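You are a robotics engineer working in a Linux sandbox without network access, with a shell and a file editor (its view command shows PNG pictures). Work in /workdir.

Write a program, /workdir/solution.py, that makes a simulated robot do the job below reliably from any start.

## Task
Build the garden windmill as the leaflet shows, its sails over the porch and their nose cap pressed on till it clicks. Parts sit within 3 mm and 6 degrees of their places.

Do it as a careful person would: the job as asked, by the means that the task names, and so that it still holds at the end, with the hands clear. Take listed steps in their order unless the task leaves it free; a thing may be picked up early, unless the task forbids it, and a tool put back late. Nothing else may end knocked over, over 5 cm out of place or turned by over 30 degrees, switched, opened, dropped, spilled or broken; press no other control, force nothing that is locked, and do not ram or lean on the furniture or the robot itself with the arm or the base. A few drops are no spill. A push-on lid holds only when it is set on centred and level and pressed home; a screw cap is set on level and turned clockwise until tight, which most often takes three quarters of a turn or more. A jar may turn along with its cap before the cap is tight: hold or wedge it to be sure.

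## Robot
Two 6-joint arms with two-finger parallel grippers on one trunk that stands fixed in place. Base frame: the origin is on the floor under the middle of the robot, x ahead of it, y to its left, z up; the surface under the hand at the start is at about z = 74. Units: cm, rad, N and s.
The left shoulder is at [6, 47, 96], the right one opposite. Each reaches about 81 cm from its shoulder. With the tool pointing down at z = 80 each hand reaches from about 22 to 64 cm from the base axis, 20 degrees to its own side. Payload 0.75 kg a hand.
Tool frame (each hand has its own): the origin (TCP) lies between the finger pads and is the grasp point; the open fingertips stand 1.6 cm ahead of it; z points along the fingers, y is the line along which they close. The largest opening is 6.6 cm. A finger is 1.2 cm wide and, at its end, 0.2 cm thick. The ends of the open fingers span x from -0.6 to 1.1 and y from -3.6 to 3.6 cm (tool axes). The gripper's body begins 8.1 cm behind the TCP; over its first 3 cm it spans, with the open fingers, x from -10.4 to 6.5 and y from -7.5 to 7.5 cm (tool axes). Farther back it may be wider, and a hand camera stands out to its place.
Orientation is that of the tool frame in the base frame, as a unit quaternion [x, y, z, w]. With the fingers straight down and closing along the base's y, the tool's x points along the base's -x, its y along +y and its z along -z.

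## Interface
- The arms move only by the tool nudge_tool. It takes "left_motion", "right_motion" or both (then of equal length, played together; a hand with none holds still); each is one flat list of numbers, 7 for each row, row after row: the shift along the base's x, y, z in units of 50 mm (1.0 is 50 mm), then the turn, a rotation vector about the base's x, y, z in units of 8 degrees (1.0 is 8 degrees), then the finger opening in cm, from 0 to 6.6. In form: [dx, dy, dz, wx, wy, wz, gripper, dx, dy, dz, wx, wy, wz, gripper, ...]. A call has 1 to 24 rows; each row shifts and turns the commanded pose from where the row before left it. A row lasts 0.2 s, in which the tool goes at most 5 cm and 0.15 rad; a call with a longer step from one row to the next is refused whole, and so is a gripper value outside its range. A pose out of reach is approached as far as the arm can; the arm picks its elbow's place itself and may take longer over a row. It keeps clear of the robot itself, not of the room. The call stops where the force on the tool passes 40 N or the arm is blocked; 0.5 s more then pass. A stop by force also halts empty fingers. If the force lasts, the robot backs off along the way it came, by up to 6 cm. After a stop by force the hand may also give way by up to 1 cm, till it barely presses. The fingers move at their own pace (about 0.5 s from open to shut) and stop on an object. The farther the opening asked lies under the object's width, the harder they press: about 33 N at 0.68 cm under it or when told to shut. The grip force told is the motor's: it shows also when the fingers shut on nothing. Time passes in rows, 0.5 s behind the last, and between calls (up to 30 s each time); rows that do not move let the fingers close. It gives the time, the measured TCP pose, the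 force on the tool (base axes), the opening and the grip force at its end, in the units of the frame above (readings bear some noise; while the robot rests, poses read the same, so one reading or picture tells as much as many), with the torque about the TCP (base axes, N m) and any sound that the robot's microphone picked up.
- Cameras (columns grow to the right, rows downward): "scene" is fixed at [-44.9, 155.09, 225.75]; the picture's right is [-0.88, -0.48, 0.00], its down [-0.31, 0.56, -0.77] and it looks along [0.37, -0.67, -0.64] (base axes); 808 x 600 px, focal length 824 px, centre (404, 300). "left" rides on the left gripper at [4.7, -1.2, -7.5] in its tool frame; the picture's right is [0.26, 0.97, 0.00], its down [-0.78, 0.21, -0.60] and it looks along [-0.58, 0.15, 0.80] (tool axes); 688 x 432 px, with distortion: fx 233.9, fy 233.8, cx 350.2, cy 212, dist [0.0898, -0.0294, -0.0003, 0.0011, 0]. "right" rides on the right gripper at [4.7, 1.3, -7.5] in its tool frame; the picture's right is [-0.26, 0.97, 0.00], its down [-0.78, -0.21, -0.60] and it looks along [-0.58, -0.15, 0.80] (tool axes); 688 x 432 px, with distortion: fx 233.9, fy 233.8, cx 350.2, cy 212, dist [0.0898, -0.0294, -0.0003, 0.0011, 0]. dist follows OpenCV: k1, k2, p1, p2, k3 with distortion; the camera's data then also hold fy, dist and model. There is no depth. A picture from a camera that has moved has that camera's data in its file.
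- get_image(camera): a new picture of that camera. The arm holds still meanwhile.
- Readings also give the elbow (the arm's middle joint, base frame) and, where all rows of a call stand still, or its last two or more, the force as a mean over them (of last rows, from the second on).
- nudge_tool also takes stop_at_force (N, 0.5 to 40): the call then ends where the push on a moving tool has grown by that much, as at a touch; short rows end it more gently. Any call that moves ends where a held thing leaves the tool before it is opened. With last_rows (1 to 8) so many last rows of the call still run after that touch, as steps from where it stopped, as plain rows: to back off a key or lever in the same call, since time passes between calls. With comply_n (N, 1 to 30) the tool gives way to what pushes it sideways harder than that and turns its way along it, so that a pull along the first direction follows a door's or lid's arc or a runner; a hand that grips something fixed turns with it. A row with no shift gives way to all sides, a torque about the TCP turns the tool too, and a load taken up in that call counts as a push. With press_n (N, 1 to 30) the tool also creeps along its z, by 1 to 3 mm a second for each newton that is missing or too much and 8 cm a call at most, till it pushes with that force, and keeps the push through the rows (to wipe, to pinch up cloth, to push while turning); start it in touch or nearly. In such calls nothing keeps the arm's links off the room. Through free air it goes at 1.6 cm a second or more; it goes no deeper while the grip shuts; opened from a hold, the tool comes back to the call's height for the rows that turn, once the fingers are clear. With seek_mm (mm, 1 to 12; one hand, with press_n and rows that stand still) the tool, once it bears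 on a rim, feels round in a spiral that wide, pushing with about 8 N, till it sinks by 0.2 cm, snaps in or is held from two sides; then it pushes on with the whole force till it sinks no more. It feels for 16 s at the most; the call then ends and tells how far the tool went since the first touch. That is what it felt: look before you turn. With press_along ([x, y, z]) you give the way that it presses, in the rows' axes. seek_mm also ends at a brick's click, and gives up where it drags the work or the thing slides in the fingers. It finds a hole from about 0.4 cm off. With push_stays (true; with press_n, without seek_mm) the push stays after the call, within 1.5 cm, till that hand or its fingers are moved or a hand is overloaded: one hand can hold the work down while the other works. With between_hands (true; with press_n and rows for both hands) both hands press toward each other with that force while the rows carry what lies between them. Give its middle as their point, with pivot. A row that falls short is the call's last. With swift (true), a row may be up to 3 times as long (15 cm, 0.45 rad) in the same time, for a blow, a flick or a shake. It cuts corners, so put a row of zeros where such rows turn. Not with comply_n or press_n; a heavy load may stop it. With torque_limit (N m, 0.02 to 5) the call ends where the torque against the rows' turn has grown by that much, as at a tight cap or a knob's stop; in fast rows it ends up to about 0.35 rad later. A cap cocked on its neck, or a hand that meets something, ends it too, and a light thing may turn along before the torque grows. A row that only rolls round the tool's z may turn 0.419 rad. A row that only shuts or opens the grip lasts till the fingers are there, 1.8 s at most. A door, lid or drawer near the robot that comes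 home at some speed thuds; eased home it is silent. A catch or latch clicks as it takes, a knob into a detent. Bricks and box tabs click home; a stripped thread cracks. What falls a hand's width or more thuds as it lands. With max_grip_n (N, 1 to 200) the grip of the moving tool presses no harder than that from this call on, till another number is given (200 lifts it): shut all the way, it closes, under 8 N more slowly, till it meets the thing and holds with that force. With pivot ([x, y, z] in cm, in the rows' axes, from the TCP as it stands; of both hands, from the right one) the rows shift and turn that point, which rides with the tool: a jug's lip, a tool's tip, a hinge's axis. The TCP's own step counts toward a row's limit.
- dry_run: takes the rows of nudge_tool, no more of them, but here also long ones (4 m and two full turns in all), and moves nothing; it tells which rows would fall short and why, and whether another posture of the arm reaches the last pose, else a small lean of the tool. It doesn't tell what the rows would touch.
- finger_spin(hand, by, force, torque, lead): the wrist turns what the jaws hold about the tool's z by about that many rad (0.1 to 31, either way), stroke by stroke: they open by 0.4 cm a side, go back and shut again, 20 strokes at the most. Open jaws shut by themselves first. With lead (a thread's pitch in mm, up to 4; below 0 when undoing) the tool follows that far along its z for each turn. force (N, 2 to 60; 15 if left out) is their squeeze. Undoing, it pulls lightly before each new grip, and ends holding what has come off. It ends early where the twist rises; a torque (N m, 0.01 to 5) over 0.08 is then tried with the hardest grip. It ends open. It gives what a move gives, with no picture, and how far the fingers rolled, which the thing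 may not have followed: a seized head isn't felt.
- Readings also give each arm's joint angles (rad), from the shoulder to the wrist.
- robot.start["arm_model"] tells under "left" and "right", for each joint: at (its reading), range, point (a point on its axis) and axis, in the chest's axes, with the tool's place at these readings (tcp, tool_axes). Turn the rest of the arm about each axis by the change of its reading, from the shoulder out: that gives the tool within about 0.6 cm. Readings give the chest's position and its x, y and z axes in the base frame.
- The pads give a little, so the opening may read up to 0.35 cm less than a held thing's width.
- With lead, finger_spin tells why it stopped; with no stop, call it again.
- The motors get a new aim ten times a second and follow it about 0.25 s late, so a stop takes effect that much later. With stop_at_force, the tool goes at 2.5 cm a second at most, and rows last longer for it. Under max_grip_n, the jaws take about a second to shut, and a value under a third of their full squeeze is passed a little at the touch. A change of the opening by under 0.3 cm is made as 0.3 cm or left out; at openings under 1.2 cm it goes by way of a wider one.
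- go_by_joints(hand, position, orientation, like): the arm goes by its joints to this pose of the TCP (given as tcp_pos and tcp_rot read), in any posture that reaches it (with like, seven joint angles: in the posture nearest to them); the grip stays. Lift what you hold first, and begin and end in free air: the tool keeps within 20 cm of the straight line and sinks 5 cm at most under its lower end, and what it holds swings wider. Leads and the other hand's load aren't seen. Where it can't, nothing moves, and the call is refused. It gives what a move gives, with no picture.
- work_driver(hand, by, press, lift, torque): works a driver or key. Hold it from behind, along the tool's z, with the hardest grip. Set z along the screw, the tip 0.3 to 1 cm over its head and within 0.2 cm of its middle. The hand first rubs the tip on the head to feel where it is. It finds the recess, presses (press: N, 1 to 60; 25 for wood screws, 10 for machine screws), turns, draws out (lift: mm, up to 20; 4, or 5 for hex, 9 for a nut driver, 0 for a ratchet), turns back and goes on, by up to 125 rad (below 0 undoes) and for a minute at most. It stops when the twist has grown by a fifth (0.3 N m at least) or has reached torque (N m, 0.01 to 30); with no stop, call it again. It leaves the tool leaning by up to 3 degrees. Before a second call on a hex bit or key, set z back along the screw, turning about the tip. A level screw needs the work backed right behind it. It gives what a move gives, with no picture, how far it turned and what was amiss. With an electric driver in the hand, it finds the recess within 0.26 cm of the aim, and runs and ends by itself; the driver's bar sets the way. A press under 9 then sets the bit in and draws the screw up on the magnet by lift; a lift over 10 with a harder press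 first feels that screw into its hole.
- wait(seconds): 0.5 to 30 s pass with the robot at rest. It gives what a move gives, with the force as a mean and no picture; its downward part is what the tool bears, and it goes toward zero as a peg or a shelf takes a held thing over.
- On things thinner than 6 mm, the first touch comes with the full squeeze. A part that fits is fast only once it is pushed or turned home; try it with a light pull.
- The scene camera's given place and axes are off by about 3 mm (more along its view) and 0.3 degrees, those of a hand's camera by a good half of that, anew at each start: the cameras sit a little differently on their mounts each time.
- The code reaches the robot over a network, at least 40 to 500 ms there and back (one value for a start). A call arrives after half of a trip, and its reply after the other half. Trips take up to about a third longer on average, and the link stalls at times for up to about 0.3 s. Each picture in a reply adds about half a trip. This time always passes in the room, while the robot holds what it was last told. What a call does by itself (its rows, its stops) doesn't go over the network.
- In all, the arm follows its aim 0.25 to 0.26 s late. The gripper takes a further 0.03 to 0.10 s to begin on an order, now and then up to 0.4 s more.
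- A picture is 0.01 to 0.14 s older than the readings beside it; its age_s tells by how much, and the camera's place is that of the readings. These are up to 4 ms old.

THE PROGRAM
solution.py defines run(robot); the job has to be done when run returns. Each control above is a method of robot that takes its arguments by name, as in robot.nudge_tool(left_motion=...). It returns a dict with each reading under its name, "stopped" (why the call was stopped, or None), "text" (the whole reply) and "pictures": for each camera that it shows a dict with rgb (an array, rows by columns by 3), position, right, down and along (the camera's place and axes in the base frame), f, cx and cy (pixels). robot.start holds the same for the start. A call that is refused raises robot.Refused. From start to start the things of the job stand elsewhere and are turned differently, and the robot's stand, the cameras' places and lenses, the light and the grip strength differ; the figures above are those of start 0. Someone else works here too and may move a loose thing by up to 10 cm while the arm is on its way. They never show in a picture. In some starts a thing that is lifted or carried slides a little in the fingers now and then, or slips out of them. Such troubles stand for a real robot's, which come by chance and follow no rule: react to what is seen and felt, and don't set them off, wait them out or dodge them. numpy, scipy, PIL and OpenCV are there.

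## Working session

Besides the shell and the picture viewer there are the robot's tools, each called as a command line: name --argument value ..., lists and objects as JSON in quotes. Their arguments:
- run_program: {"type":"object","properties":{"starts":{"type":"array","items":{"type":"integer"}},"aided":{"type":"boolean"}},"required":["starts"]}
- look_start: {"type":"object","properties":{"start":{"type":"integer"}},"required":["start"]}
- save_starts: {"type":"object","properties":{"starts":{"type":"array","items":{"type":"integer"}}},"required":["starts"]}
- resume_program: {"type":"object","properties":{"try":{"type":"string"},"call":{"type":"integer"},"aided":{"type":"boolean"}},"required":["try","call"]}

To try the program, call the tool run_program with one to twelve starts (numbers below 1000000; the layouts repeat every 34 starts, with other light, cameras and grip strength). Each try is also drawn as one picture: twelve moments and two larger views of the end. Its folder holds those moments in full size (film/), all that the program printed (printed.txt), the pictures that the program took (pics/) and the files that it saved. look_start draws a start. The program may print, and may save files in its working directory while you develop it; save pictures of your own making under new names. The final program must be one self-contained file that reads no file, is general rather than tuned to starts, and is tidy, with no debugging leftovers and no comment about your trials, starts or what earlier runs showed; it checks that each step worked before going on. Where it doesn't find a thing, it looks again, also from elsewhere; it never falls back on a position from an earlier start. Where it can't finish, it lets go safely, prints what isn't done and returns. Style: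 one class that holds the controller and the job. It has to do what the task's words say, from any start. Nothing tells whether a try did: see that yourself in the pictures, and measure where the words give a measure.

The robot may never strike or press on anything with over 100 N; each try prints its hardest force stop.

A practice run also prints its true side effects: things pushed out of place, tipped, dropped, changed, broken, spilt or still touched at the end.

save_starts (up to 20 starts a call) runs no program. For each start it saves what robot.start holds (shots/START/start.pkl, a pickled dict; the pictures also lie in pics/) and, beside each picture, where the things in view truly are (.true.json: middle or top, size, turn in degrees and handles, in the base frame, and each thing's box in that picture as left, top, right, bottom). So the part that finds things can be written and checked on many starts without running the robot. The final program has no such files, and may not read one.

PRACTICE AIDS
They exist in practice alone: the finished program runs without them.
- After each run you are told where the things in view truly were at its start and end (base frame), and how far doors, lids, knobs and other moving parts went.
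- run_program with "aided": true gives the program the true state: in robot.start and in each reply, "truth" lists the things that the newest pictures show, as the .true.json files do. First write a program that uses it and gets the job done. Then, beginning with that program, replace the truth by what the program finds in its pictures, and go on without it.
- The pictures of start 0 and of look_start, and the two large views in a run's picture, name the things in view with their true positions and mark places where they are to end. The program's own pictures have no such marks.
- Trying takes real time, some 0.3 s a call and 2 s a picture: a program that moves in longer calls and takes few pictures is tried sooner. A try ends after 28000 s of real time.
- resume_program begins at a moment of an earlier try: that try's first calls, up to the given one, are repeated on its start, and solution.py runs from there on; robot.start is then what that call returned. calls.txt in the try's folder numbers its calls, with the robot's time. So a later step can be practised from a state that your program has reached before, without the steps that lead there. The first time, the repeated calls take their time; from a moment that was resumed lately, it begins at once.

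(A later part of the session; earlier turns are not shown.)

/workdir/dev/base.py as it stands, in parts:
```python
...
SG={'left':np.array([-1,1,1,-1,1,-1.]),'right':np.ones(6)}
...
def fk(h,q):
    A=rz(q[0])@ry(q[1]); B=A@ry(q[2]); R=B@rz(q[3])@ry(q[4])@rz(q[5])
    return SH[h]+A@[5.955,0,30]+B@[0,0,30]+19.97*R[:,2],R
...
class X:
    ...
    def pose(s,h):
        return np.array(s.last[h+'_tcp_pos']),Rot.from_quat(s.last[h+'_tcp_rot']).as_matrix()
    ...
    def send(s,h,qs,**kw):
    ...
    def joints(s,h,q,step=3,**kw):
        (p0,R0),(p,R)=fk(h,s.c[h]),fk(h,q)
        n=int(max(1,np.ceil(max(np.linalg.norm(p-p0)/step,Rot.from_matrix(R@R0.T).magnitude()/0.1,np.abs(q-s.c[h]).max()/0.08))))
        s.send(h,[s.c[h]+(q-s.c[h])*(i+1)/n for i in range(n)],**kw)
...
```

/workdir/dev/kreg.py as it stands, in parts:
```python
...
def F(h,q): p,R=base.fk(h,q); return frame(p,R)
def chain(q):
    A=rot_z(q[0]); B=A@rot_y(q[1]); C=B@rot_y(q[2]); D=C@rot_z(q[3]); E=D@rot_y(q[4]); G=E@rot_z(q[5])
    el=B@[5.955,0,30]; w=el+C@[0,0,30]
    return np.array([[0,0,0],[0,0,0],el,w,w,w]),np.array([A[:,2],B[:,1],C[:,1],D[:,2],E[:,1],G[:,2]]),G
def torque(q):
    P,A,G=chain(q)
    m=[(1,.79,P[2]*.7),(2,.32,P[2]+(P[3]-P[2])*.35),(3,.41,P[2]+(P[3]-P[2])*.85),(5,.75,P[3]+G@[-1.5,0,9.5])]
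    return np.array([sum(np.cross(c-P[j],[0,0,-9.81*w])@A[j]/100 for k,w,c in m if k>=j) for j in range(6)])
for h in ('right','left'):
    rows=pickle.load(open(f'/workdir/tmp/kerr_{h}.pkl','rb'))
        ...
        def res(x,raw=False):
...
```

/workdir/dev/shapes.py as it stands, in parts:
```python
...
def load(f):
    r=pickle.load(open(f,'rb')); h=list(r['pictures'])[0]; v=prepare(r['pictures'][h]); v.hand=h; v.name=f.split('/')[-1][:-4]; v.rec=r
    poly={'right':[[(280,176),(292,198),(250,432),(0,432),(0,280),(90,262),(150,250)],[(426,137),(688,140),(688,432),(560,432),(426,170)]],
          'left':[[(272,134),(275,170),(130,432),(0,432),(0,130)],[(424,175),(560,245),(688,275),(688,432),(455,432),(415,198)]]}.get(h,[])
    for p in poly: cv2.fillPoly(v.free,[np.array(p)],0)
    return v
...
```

View /workdir/tmp/a.png

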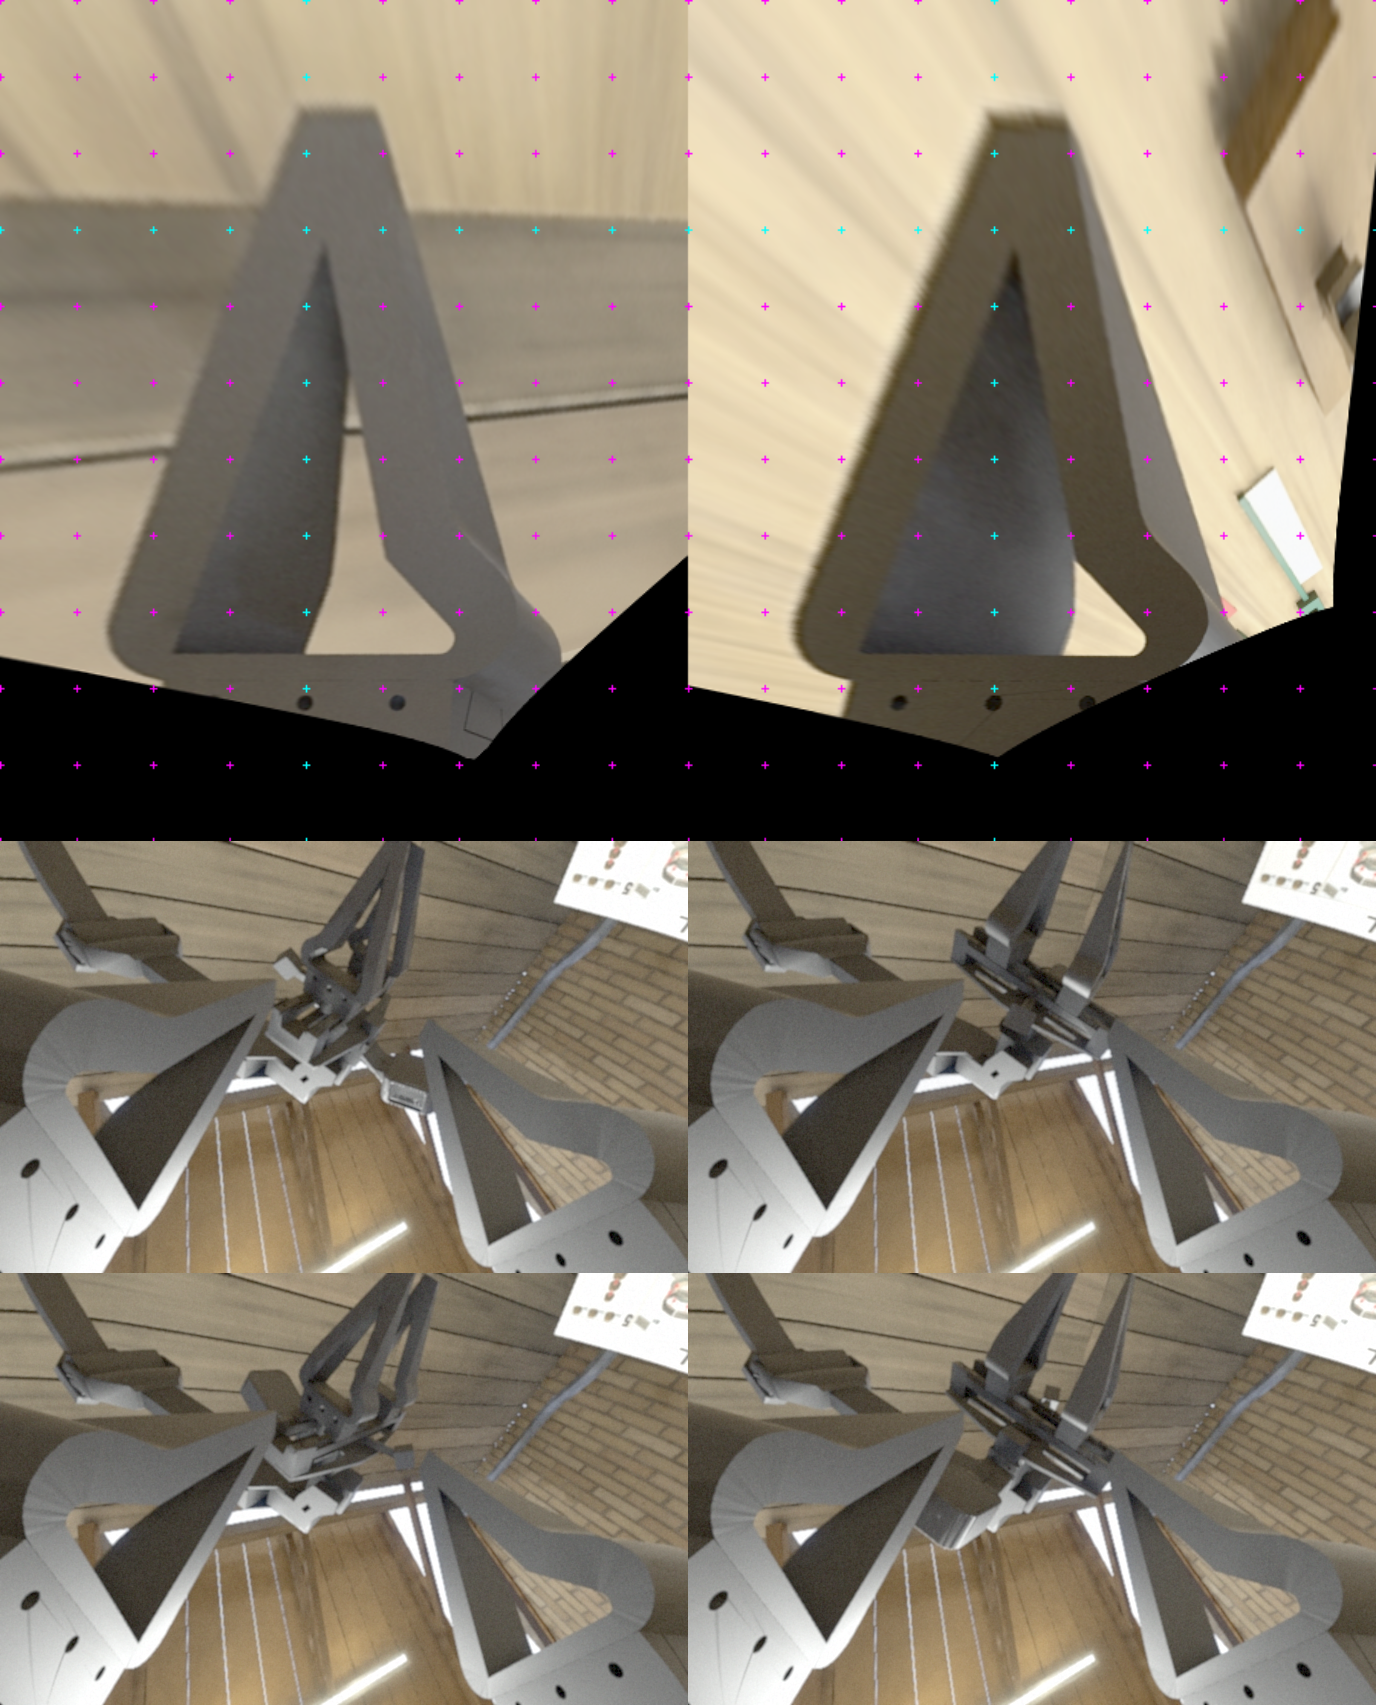

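```bash
cd /workdir && cat > tmp/exp.py <<'E'
def run(robot):
    x=X(robot); rng=np.random.default_rng(1); log=[]
    def rec(h,kind,d,i): log.append((h,kind,i,d,x.c[h].copy(),x.q(h),x.pose(h)[0],x.last[h+'_wrist_force'],x.last[h+'_moment'],x.last['time']))
    def gj(h,q):
        p,R=fk(h,q)
        x.last=robot.go_by_joints(hand=h,position=[float(v) for v in p],orientation=[float(v) for v in Rot.from_matrix(R).as_quat()],like=[float(v) for v in np.insert(q*SG[h],2,0)])
        x.c[h]=q.copy()
    gj('left',np.array([0,0,1.5,0,1.5,0]))
    for h,s in (('right',1),('left',-1)):
        for i,(q1,q2,q3,q4) in enumerate(((0,1.5,0,1.5),(.3,1.4,.3,1.2),(.7,.8,-.3,1.5),(.9,.6,0,.9),(.6,1.4,1.2,.8),(.3,1.9,2.2,.9),(-.2,2.2,.4,.8),(.5,1.2,-.8,1.1))):
            q=np.array([s*.1,q1,q2,q3,q4,0]); x.joints(h,q)
            try:
                gj(h,q)
                for k in range(2):
                    d=rng.choice([-1,1],6); a=np.array([8,30,18,14,12,14])/1000; c=np.array([0,-24,-8,0,0,0])/1000
                    x.send(h,[q+c-d*a*1.5]*1)
                    for sg in (1,-1,1,-1):
                        t=q+c+sg*d*a
                        if k: gj(h,t)
                        else: x.send(h,[x.c[h]+(t-x.c[h])*f for f in (.4,.7,1)])
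                        rec(h,k,sg*d,i)
            except robot.Refused as e: print(h,i,str(e)[:80])
        x.joints(h,np.array([0,0,1.5,0,1.5,0]))
    pickle.dump(log,open('log.pkl','wb'))
E
cat dev/base.py tmp/exp.py > solution.py
```

```text
(no output)
```

run_program --starts '[1,2,4]'

```text
start 1: the program ran to its end; ended at 202 s after 174 calls; force stops 0; side effects: none; picture: runs/019_start1/film.png
truly, at the start (base frame, cm): windmill foot middle [55.8, 0.1, 77.6], turned 19.0 degrees; porch middle [30.0, 15.6, 75.9], turned -60.0 degrees; stage deck middle [51.9, 18.2, 75.6], turned -78.0 degrees; white railing middle [27.3, 7.6, 76.6], turned -74.0 degrees; white railing middle [29.2, 0.9, 76.6], turned -74.0 degrees; white railing middle [30.5, 8.5, 76.6], turned -74.0 degrees; white railing middle [32.5, 1.8, 76.6], turned -74.0 degrees; white railing middle [33.8, 9.5, 76.6], turned -74.0 degrees; white railing middle [35.7, 2.8, 76.6], turned -74.0 degrees; white railing middle [37.1, 10.4, 76.6], turned -74.0 degrees; white railing middle [39.0, 3.7, 76.6], turned -74.0 degrees; large thatched storey middle [65.1, 34.3, 76.9], turned -14.0 degrees; medium thatched storey middle [36.1, 39.5, 76.8], turned -1.0 degrees; small thatched storey middle [24.9, 34.8, 76.7], turned 41.0 degrees; green cap floor middle [37.3, -17.3, 75.3], turned 94.0 degrees; windshaft middle [46.5, -43.3, 80.0], turned -86.0 degrees
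truly, at the end (base frame, cm): windmill foot middle [55.8, 0.1, 77.6], turned 19.0 degrees; porch middle [30.0, 15.6, 75.9], turned -60.0 degrees; stage deck middle [51.9, 18.2, 75.6], turned -78.0 degrees; white railing middle [27.3, 7.6, 76.6], turned -74.0 degrees; white railing middle [29.2, 0.9, 76.6], turned -74.0 degrees; white railing middle [30.5, 8.5, 76.6], turned -74.0 degrees; white railing middle [32.5, 1.8, 76.6], turned -74.0 degrees; white railing middle [33.8, 9.5, 76.6], turned -74.0 degrees; white railing middle [35.7, 2.8, 76.6], turned -74.0 degrees; white railing middle [37.1, 10.4, 76.6], turned -74.0 degrees; white railing middle [39.0, 3.7, 76.6], turned -74.0 degrees; large thatched storey middle [65.1, 34.3, 76.9], turned -14.0 degrees; medium thatched storey middle [36.1, 39.5, 76.8], turned -1.0 degrees; small thatched storey middle [24.9, 34.8, 76.7], turned 41.0 degrees; green cap floor middle [37.3, -17.3, 75.3], turned 94.0 degrees; windshaft middle [46.5, -43.3, 80.0], turned -86.0 degrees
left 1 row 1 steps farther than a row can; nothing moved
left 3 row 1 steps farther than a row can; nothing moved
left 4 row 1 steps farther than a row can; nothing moved
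left 7 row 1 steps farther than a row can; nothing moved

start 2: the program ran to its end; ended at 214 s after 174 calls; force stops 0; side effects: none; picture: runs/019_start2/film.png
truly, at the start (base frame, cm): windmill foot middle [53.0, 3.9, 77.6], turned -81.0 degrees; porch middle [40.9, -3.8, 75.9], turned 76.0 degrees; stage deck middle [51.9, 24.1, 75.6], turned -89.0 degrees; white railing middle [24.6, 16.9, 76.6], turned -66.0 degrees; white railing middle [27.4, 10.5, 76.6], turned -66.0 degrees; white railing middle [27.7, 18.3, 76.6], turned -66.0 degrees; white railing middle [30.5, 11.9, 76.6], turned -66.0 degrees; white railing middle [30.8, 19.7, 76.6], turned -66.0 degrees; white railing middle [33.6, 13.3, 76.6], turned -66.0 degrees; white railing middle [33.9, 21.0, 76.6], turned -66.0 degrees; white railing middle [36.7, 14.6, 76.6], turned -66.0 degrees; large thatched storey middle [55.6, 42.6, 76.9], turned 83.0 degrees; medium thatched storey middle [35.0, 46.6, 76.8], turned 22.0 degrees; small thatched storey middle [24.9, 40.5, 76.7], turned 53.0 degrees; green cap floor middle [33.1, -6.9, 75.3], turned -77.0 degrees; windshaft middle [48.6, -36.8, 80.0], turned -74.0 degrees
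truly, at the end (base frame, cm): windmill foot middle [53.0, 3.9, 77.6], turned -81.0 degrees; porch middle [40.9, -3.8, 75.9], turned 76.0 degrees; stage deck middle [51.9, 24.1, 75.6], turned -89.0 degrees; white railing middle [24.6, 16.9, 76.6], turned -66.0 degrees; white railing middle [27.4, 10.5, 76.6], turned -66.0 degrees; white railing middle [27.7, 18.3, 76.6], turned -66.0 degrees; white railing middle [30.5, 11.9, 76.6], turned -66.0 degrees; white railing middle [30.8, 19.7, 76.6], turned -66.0 degrees; white railing middle [33.6, 13.3, 76.6], turned -66.0 degrees; white railing middle [33.9, 21.0, 76.6], turned -66.0 degrees; white railing middle [36.7, 14.6, 76.6], turned -66.0 degrees; large thatched storey middle [55.6, 42.6, 76.9], turned 83.0 degrees; medium thatched storey middle [35.0, 46.6, 76.8], turned 22.0 degrees; small thatched storey middle [24.9, 40.5, 76.7], turned 53.0 degrees; green cap floor middle [33.1, -6.9, 75.3], turned -77.0 degrees; windshaft middle [48.6, -36.8, 80.0], turned -74.0 degrees
left 1 row 1 steps farther than a row can; nothing moved
left 3 row 1 steps farther than a row can; nothing moved
left 4 row 1 steps farther than a row can; nothing moved
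left 7 row 1 steps farther than a row can; nothing moved

start 4: the program ran to its end; ended at 223 s after 174 calls; force stops 0; side effects: none; picture: runs/019_start4/film.png
truly, at the start (base frame, cm): windmill foot middle [59.8, -7.4, 77.6], turned 88.0 degrees; porch middle [35.1, 0.2, 75.9], turned 92.0 degrees; stage deck middle [55.8, 14.4, 75.6], turned -103.0 degrees; white railing middle [31.5, 22.7, 76.6], turned -86.0 degrees; white railing middle [32.0, 15.7, 76.6], turned -86.0 degrees; white railing middle [34.9, 22.9, 76.6], turned -86.0 degrees; white railing middle [35.4, 15.9, 76.6], turned -86.0 degrees; white railing middle [38.3, 23.2, 76.6], turned -86.0 degrees; white railing middle [38.8, 16.2, 76.6], turned -86.0 degrees; white railing middle [41.7, 23.4, 76.6], turned -86.0 degrees; white railing middle [42.2, 16.4, 76.6], turned -86.0 degrees; large thatched storey middle [64.4, 32.1, 76.9], turned -13.0 degrees; medium thatched storey middle [44.4, 34.5, 76.8], turned -49.0 degrees; small thatched storey middle [35.6, 47.2, 76.7], turned -157.0 degrees; green cap floor middle [32.9, -18.5, 75.3], turned -101.0 degrees; windshaft middle [30.7, -41.4, 80.0], turned -106.0 degrees
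truly, at the end (base frame, cm): windmill foot middle [59.8, -7.4, 77.6], turned 88.0 degrees; porch middle [35.1, 0.2, 75.9], turned 92.0 degrees; stage deck middle [55.8, 14.4, 75.6], turned -103.0 degrees; white railing middle [31.5, 22.7, 76.6], turned -86.0 degrees; white railing middle [32.0, 15.7, 76.6], turned -86.0 degrees; white railing middle [34.9, 22.9, 76.6], turned -86.0 degrees; white railing middle [35.4, 15.9, 76.6], turned -86.0 degrees; white railing middle [38.3, 23.2, 76.6], turned -86.0 degrees; white railing middle [38.8, 16.2, 76.6], turned -86.0 degrees; white railing middle [41.7, 23.4, 76.6], turned -86.0 degrees; white railing middle [42.2, 16.4, 76.6], turned -86.0 degrees; large thatched storey middle [64.4, 32.1, 76.9], turned -13.0 degrees; medium thatched storey middle [44.4, 34.5, 76.8], turned -49.0 degrees; small thatched storey middle [35.6, 47.2, 76.7], turned -157.0 degrees; green cap floor middle [32.9, -18.5, 75.3], turned -101.0 degrees; cap roof middle [38.8, -49.5, 76.0], turned -96.0 degrees
left 1 row 1 steps farther than a row can; nothing moved
left 3 row 1 steps farther than a row can; nothing moved
left 4 row 1 steps farther than a row can; nothing moved
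left 7 row 1 steps farther than a row can; nothing moved
```

```bash
cd /workdir && cat > tmp/p.py <<'E'
import sys,pickle; sys.path.insert(0,'/workdir/dev')
from vcore import *
src=open('dev/kreg.py').read(); exec(src[src.index('def chain'):src.index("for h in")])
for st in (1,2,4):
    L=pickle.load(open(f'runs/019_start{st}/log.pkl','rb'))
    print('start',st)
    for h in ('right','left'):
        R=[l for l in L if l[0]==h]
        for i in range(8):
            r=[l for l in R if l[2]==i]
            if len(r)<4 or (st==4 and i not in(0,2,6)) or (h=='left' and i not in (0,2)): continue
            d=np.array([l[3] for l in r]); e=np.array([l[5]-l[4] for l in r])*1000; k=np.array([l[1] for l in r])
            c=e.mean(0); hf=-(e*d).mean(0); res=e-c+d*hf
            print(h[0],i,'tau',torque(r[0][5])[1:5].round(1),'c',c.round().astype(int),'h',hf.round(1),'res',*[res[k==j].std(0).round(1) for j in set(k)])
        # stiffness
        T=[];E=[]
        for l in R:
            P,A,G=chain(l[5]); p=P[3]+G[:,2]*19.97
            T.append([(np.cross(A[j],p-P[j])@l[7]/100+A[j]@l[8]) for j in range(6)]); E.append(l[5]-l[4])
        T=np.array(T);E=np.array(E); dT=T[1::2]-T[::2]; dE=E[1::2]-E[::2]
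        print(' K',((dT*dE).sum(0)/(dE*dE).sum(0)).round(0))
E
python tmp/p.py
```

```text
start 1
r 0 tau [ 5.   3.8 -0.   0.2] c [ 0 18  6 -2  2 -1] h [ 3.6 17.5  8.8  4.3  3.6  2.5] res [1.2 1.2 1.5 1.8 2.3 1.1] [1.3 1.9 2.3 2.  3.1 1.5]
r 1 tau [ 6.7  3.8 -0.2  0.3] c [ 0 23  6 -2  2 -1] h [ 2.5 20.4  9.5  2.   2.7  4.1] res [1.1 1.7 1.8 2.3 2.  1.6] [0.4 1.2 1.8 2.2 2.8 1.4]
r 2 tau [8.5 3.8 0.2 0.2] c [-1 28  5  3  3 -2] h [ 2.4 19.6  6.6  2.9 -0.5  3.8] res [0.9 3.4 5.2 2.1 3.8 1.8] [0.7 2.  4.  2.2 2.5 1.9]
r 3 tau [9.5 4.1 0.  0.6] c [ 0 28 14 -2  0  0] h [ 2.9 24.3  7.5  4.6  3.6  5.8] res [1.4 1.2 2.5 3.6 0.7 3.9] [1.  2.5 3.5 4.  2.6 4.2]
r 4 tau [ 8.1  3.7 -0.4  0. ] c [ 0 28  5 -5  1 -1] h [ 2.5 22.5  8.9  3.4  3.3  2. ] res [1.1 1.6 2.3 1.3 2.3 3.5] [0.8 2.5 4.5 6.5 4.2 8. ]
r 5 tau [ 6.4  3.5 -0.3 -0.5] c [ 0 22  7 -4 -2  0] h [ 3.  19.1  8.3 -0.6  4.1  5.1] res [1.2 2.3 2.3 1.3 3.3 4.9] [0.5 1.4 2.  2.2 1.4 5. ]
r 6 tau [ 3.5  3.6 -0.2  0.3] c [-1 14  5 -2  4  0] h [ 4.3 15.6  8.6  6.6  1.9  6.3] res [1.2 1.7 2.4 2.3 0.7 6. ] [1.8 1.1 1.8 2.2 1.8 5.8]
r 7 tau [7.9 3.9 0.4 0.2] c [ 0 27  6  3  2 -2] h [ 2.1 21.4  7.5  5.6  4.   3.1] res [0.4 2.3 5.6 2.2 4.6 2.3] [0.1 0.6 2.  1.7 1.9 3.4]
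 K [ 61.  34. 184.   5. -41.   1.]
l 0 tau [ 4.8  3.8 -0.   0.2] c [-1 16  7  1  2  0] h [ 4.5 16.2 10.5  5.5  4.   3.8] res [0.  1.6 0.9 0.9 1.  2.2] [1.  1.8 2.5 2.1 2.3 2.3]
l 2 tau [8.5 3.8 0.2 0.2] c [ 0 29  4  2  3  0] h [ 3.4 24.  11.6  3.1  3.5  5.9] res [0.9 2.9 4.7 1.7 3.9 3.2] [1.  3.6 5.3 2.3 4.4 1.9]
 K [-45.  13. 205.   9.  -3.   3.]
start 2
r 0 tau [ 5.   3.8 -0.   0.2] c [-1 17  6  0  3 -1] h [ 3.5 19.4  6.5  4.1  3.1  4. ] res [2.4 0.9 1.6 0.7 1.6 1.5] [1.  1.1 2.2 0.9 1.8 1.3]
r 1 tau [ 6.8  3.8 -0.2  0.3] c [ 1 23  5 -5  3  2] h [ 2.8 20.9  8.9  4.   3.   5.4] res [1.3 2.2 2.5 2.3 0.8 2.1] [1.  1.9 2.3 1.5 1.5 1.8]
r 2 tau [8.5 3.8 0.2 0.2] c [ 0 29  5  1  3 -1] h [ 2.8 22.   9.5  1.9  3.8  4.1] res [1.1 4.6 8.1 2.9 2.4 2.1] [0.8 3.3 2.6 2.1 2.3 1.1]
r 3 tau [9.5 4.1 0.  0.6] c [ 0 30 10 -1  2 -1] h [ 3.4 25.8  5.   2.5  4.3  3.4] res [ 1.8  8.8 13.6  5.3  7.6  4.3] [0.8 4.2 7.9 2.6 5.9 3.6]
r 4 tau [ 8.1  3.7 -0.4  0. ] c [ 0 25 10 -3  0  0] h [ 2.6 23.1  8.6  3.1  3.8  5.8] res [1.1 0.6 3.3 5.8 1.3 5.7] [0.8 2.  4.3 5.  4.8 4.3]
r 5 tau [ 6.4  3.5 -0.3 -0.5] c [ 0 24  6 -1 -1 -2] h [ 3.  20.7  7.9  2.5  4.   3. ] res [0.9 1.5 1.9 0.7 1.4 3.5] [1.1 1.1 0.9 3.5 1.8 3.7]
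r 6 tau [ 3.4  3.6 -0.2  0.3] c [ 1 13  4 -4  3  2] h [ 3.6 15.5  9.4  3.8  5.4  5.4] res [2.1 1.1 0.8 3.4 3.2 4.3] [1.5 0.5 1.3 2.7 2.6 4. ]
r 7 tau [7.8 3.9 0.4 0.2] c [ 0 24  9  5  2 -3] h [ 2.6 24.3  5.8  3.8  3.3  2.6] res [0.8 2.3 6.5 4.1 5.5 6.8] [0.7 1.3 2.7 2.8 4.8 3.3]
 K [ 92.  32. 167.  11. -50.   3.]
l 0 tau [ 4.8  3.8 -0.   0.2] c [ 0 17  8  1  1  1] h [ 3.6 16.6  8.9  4.5  5.4  3.4] res [1.1 1.9 1.5 2.6 2.2 3.3] [1.4 0.7 1.1 2.6 1.3 3.4]
l 2 tau [8.5 3.8 0.2 0.2] c [ 0 26  9  3  1  0] h [ 3.  21.5  9.5  3.3  6.4  2.9] res [0.7 3.2 5.  1.4 3.8 1.1] [0.  3.2 4.3 0.8 3.2 0.7]
 K [-59.   8. 231.  11. -21.   0.]
start 4
r 0 tau [ 5.   3.8 -0.   0.2] c [ 1 16  8 -1  0  1] h [ 2.6 19.4  6.9  2.8  3.4  3. ] res [1.2 0.7 3.9 1.4 5.  2.3] [0.7 1.3 3.4 1.4 3.5 1.3]
r 2 tau [8.5 3.8 0.2 0.2] c [ 0 29  5  2  1 -2] h [ 3.3 22.3  7.8  2.   4.1  2.8] res [ 1.   6.4 11.5  0.7  6.5  3.1] [0.8 3.6 4.3 0.7 3.5 1. ]
r 6 tau [ 3.4  3.6 -0.2  0.3] c [ 0 13  6 -3  4  1] h [ 4.4 14.9  6.6  6.   5.8  3.3] res [2.3 1.7 2.9 2.5 3.  4.4] [1.4 1.5 1.7 3.1 3.  4.1]
 K [103.  26. 173.   0. -49.   4.]
l 0 tau [ 4.8  3.8 -0.   0.2] c [ 1 16  7  0  2  2] h [ 3.1 16.8  8.1  3.1  5.1  4.1] res [0.9 3.1 3.6 1.9 1.2 1.1] [1.1 2.  2.  1.5 2.3 1.1]
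l 2 tau [8.5 3.8 0.2 0.2] c [ 0 30  4  4  2 -2] h [ 4.  21.9  5.6  4.1  6.6  4. ] res [0.7 2.4 4.1 1.1 0.8 1.5] [0.7 3.8 5.6 1.1 3.3 1.5]
 K [-15.  16. 211.   2.  17.   3.]
```

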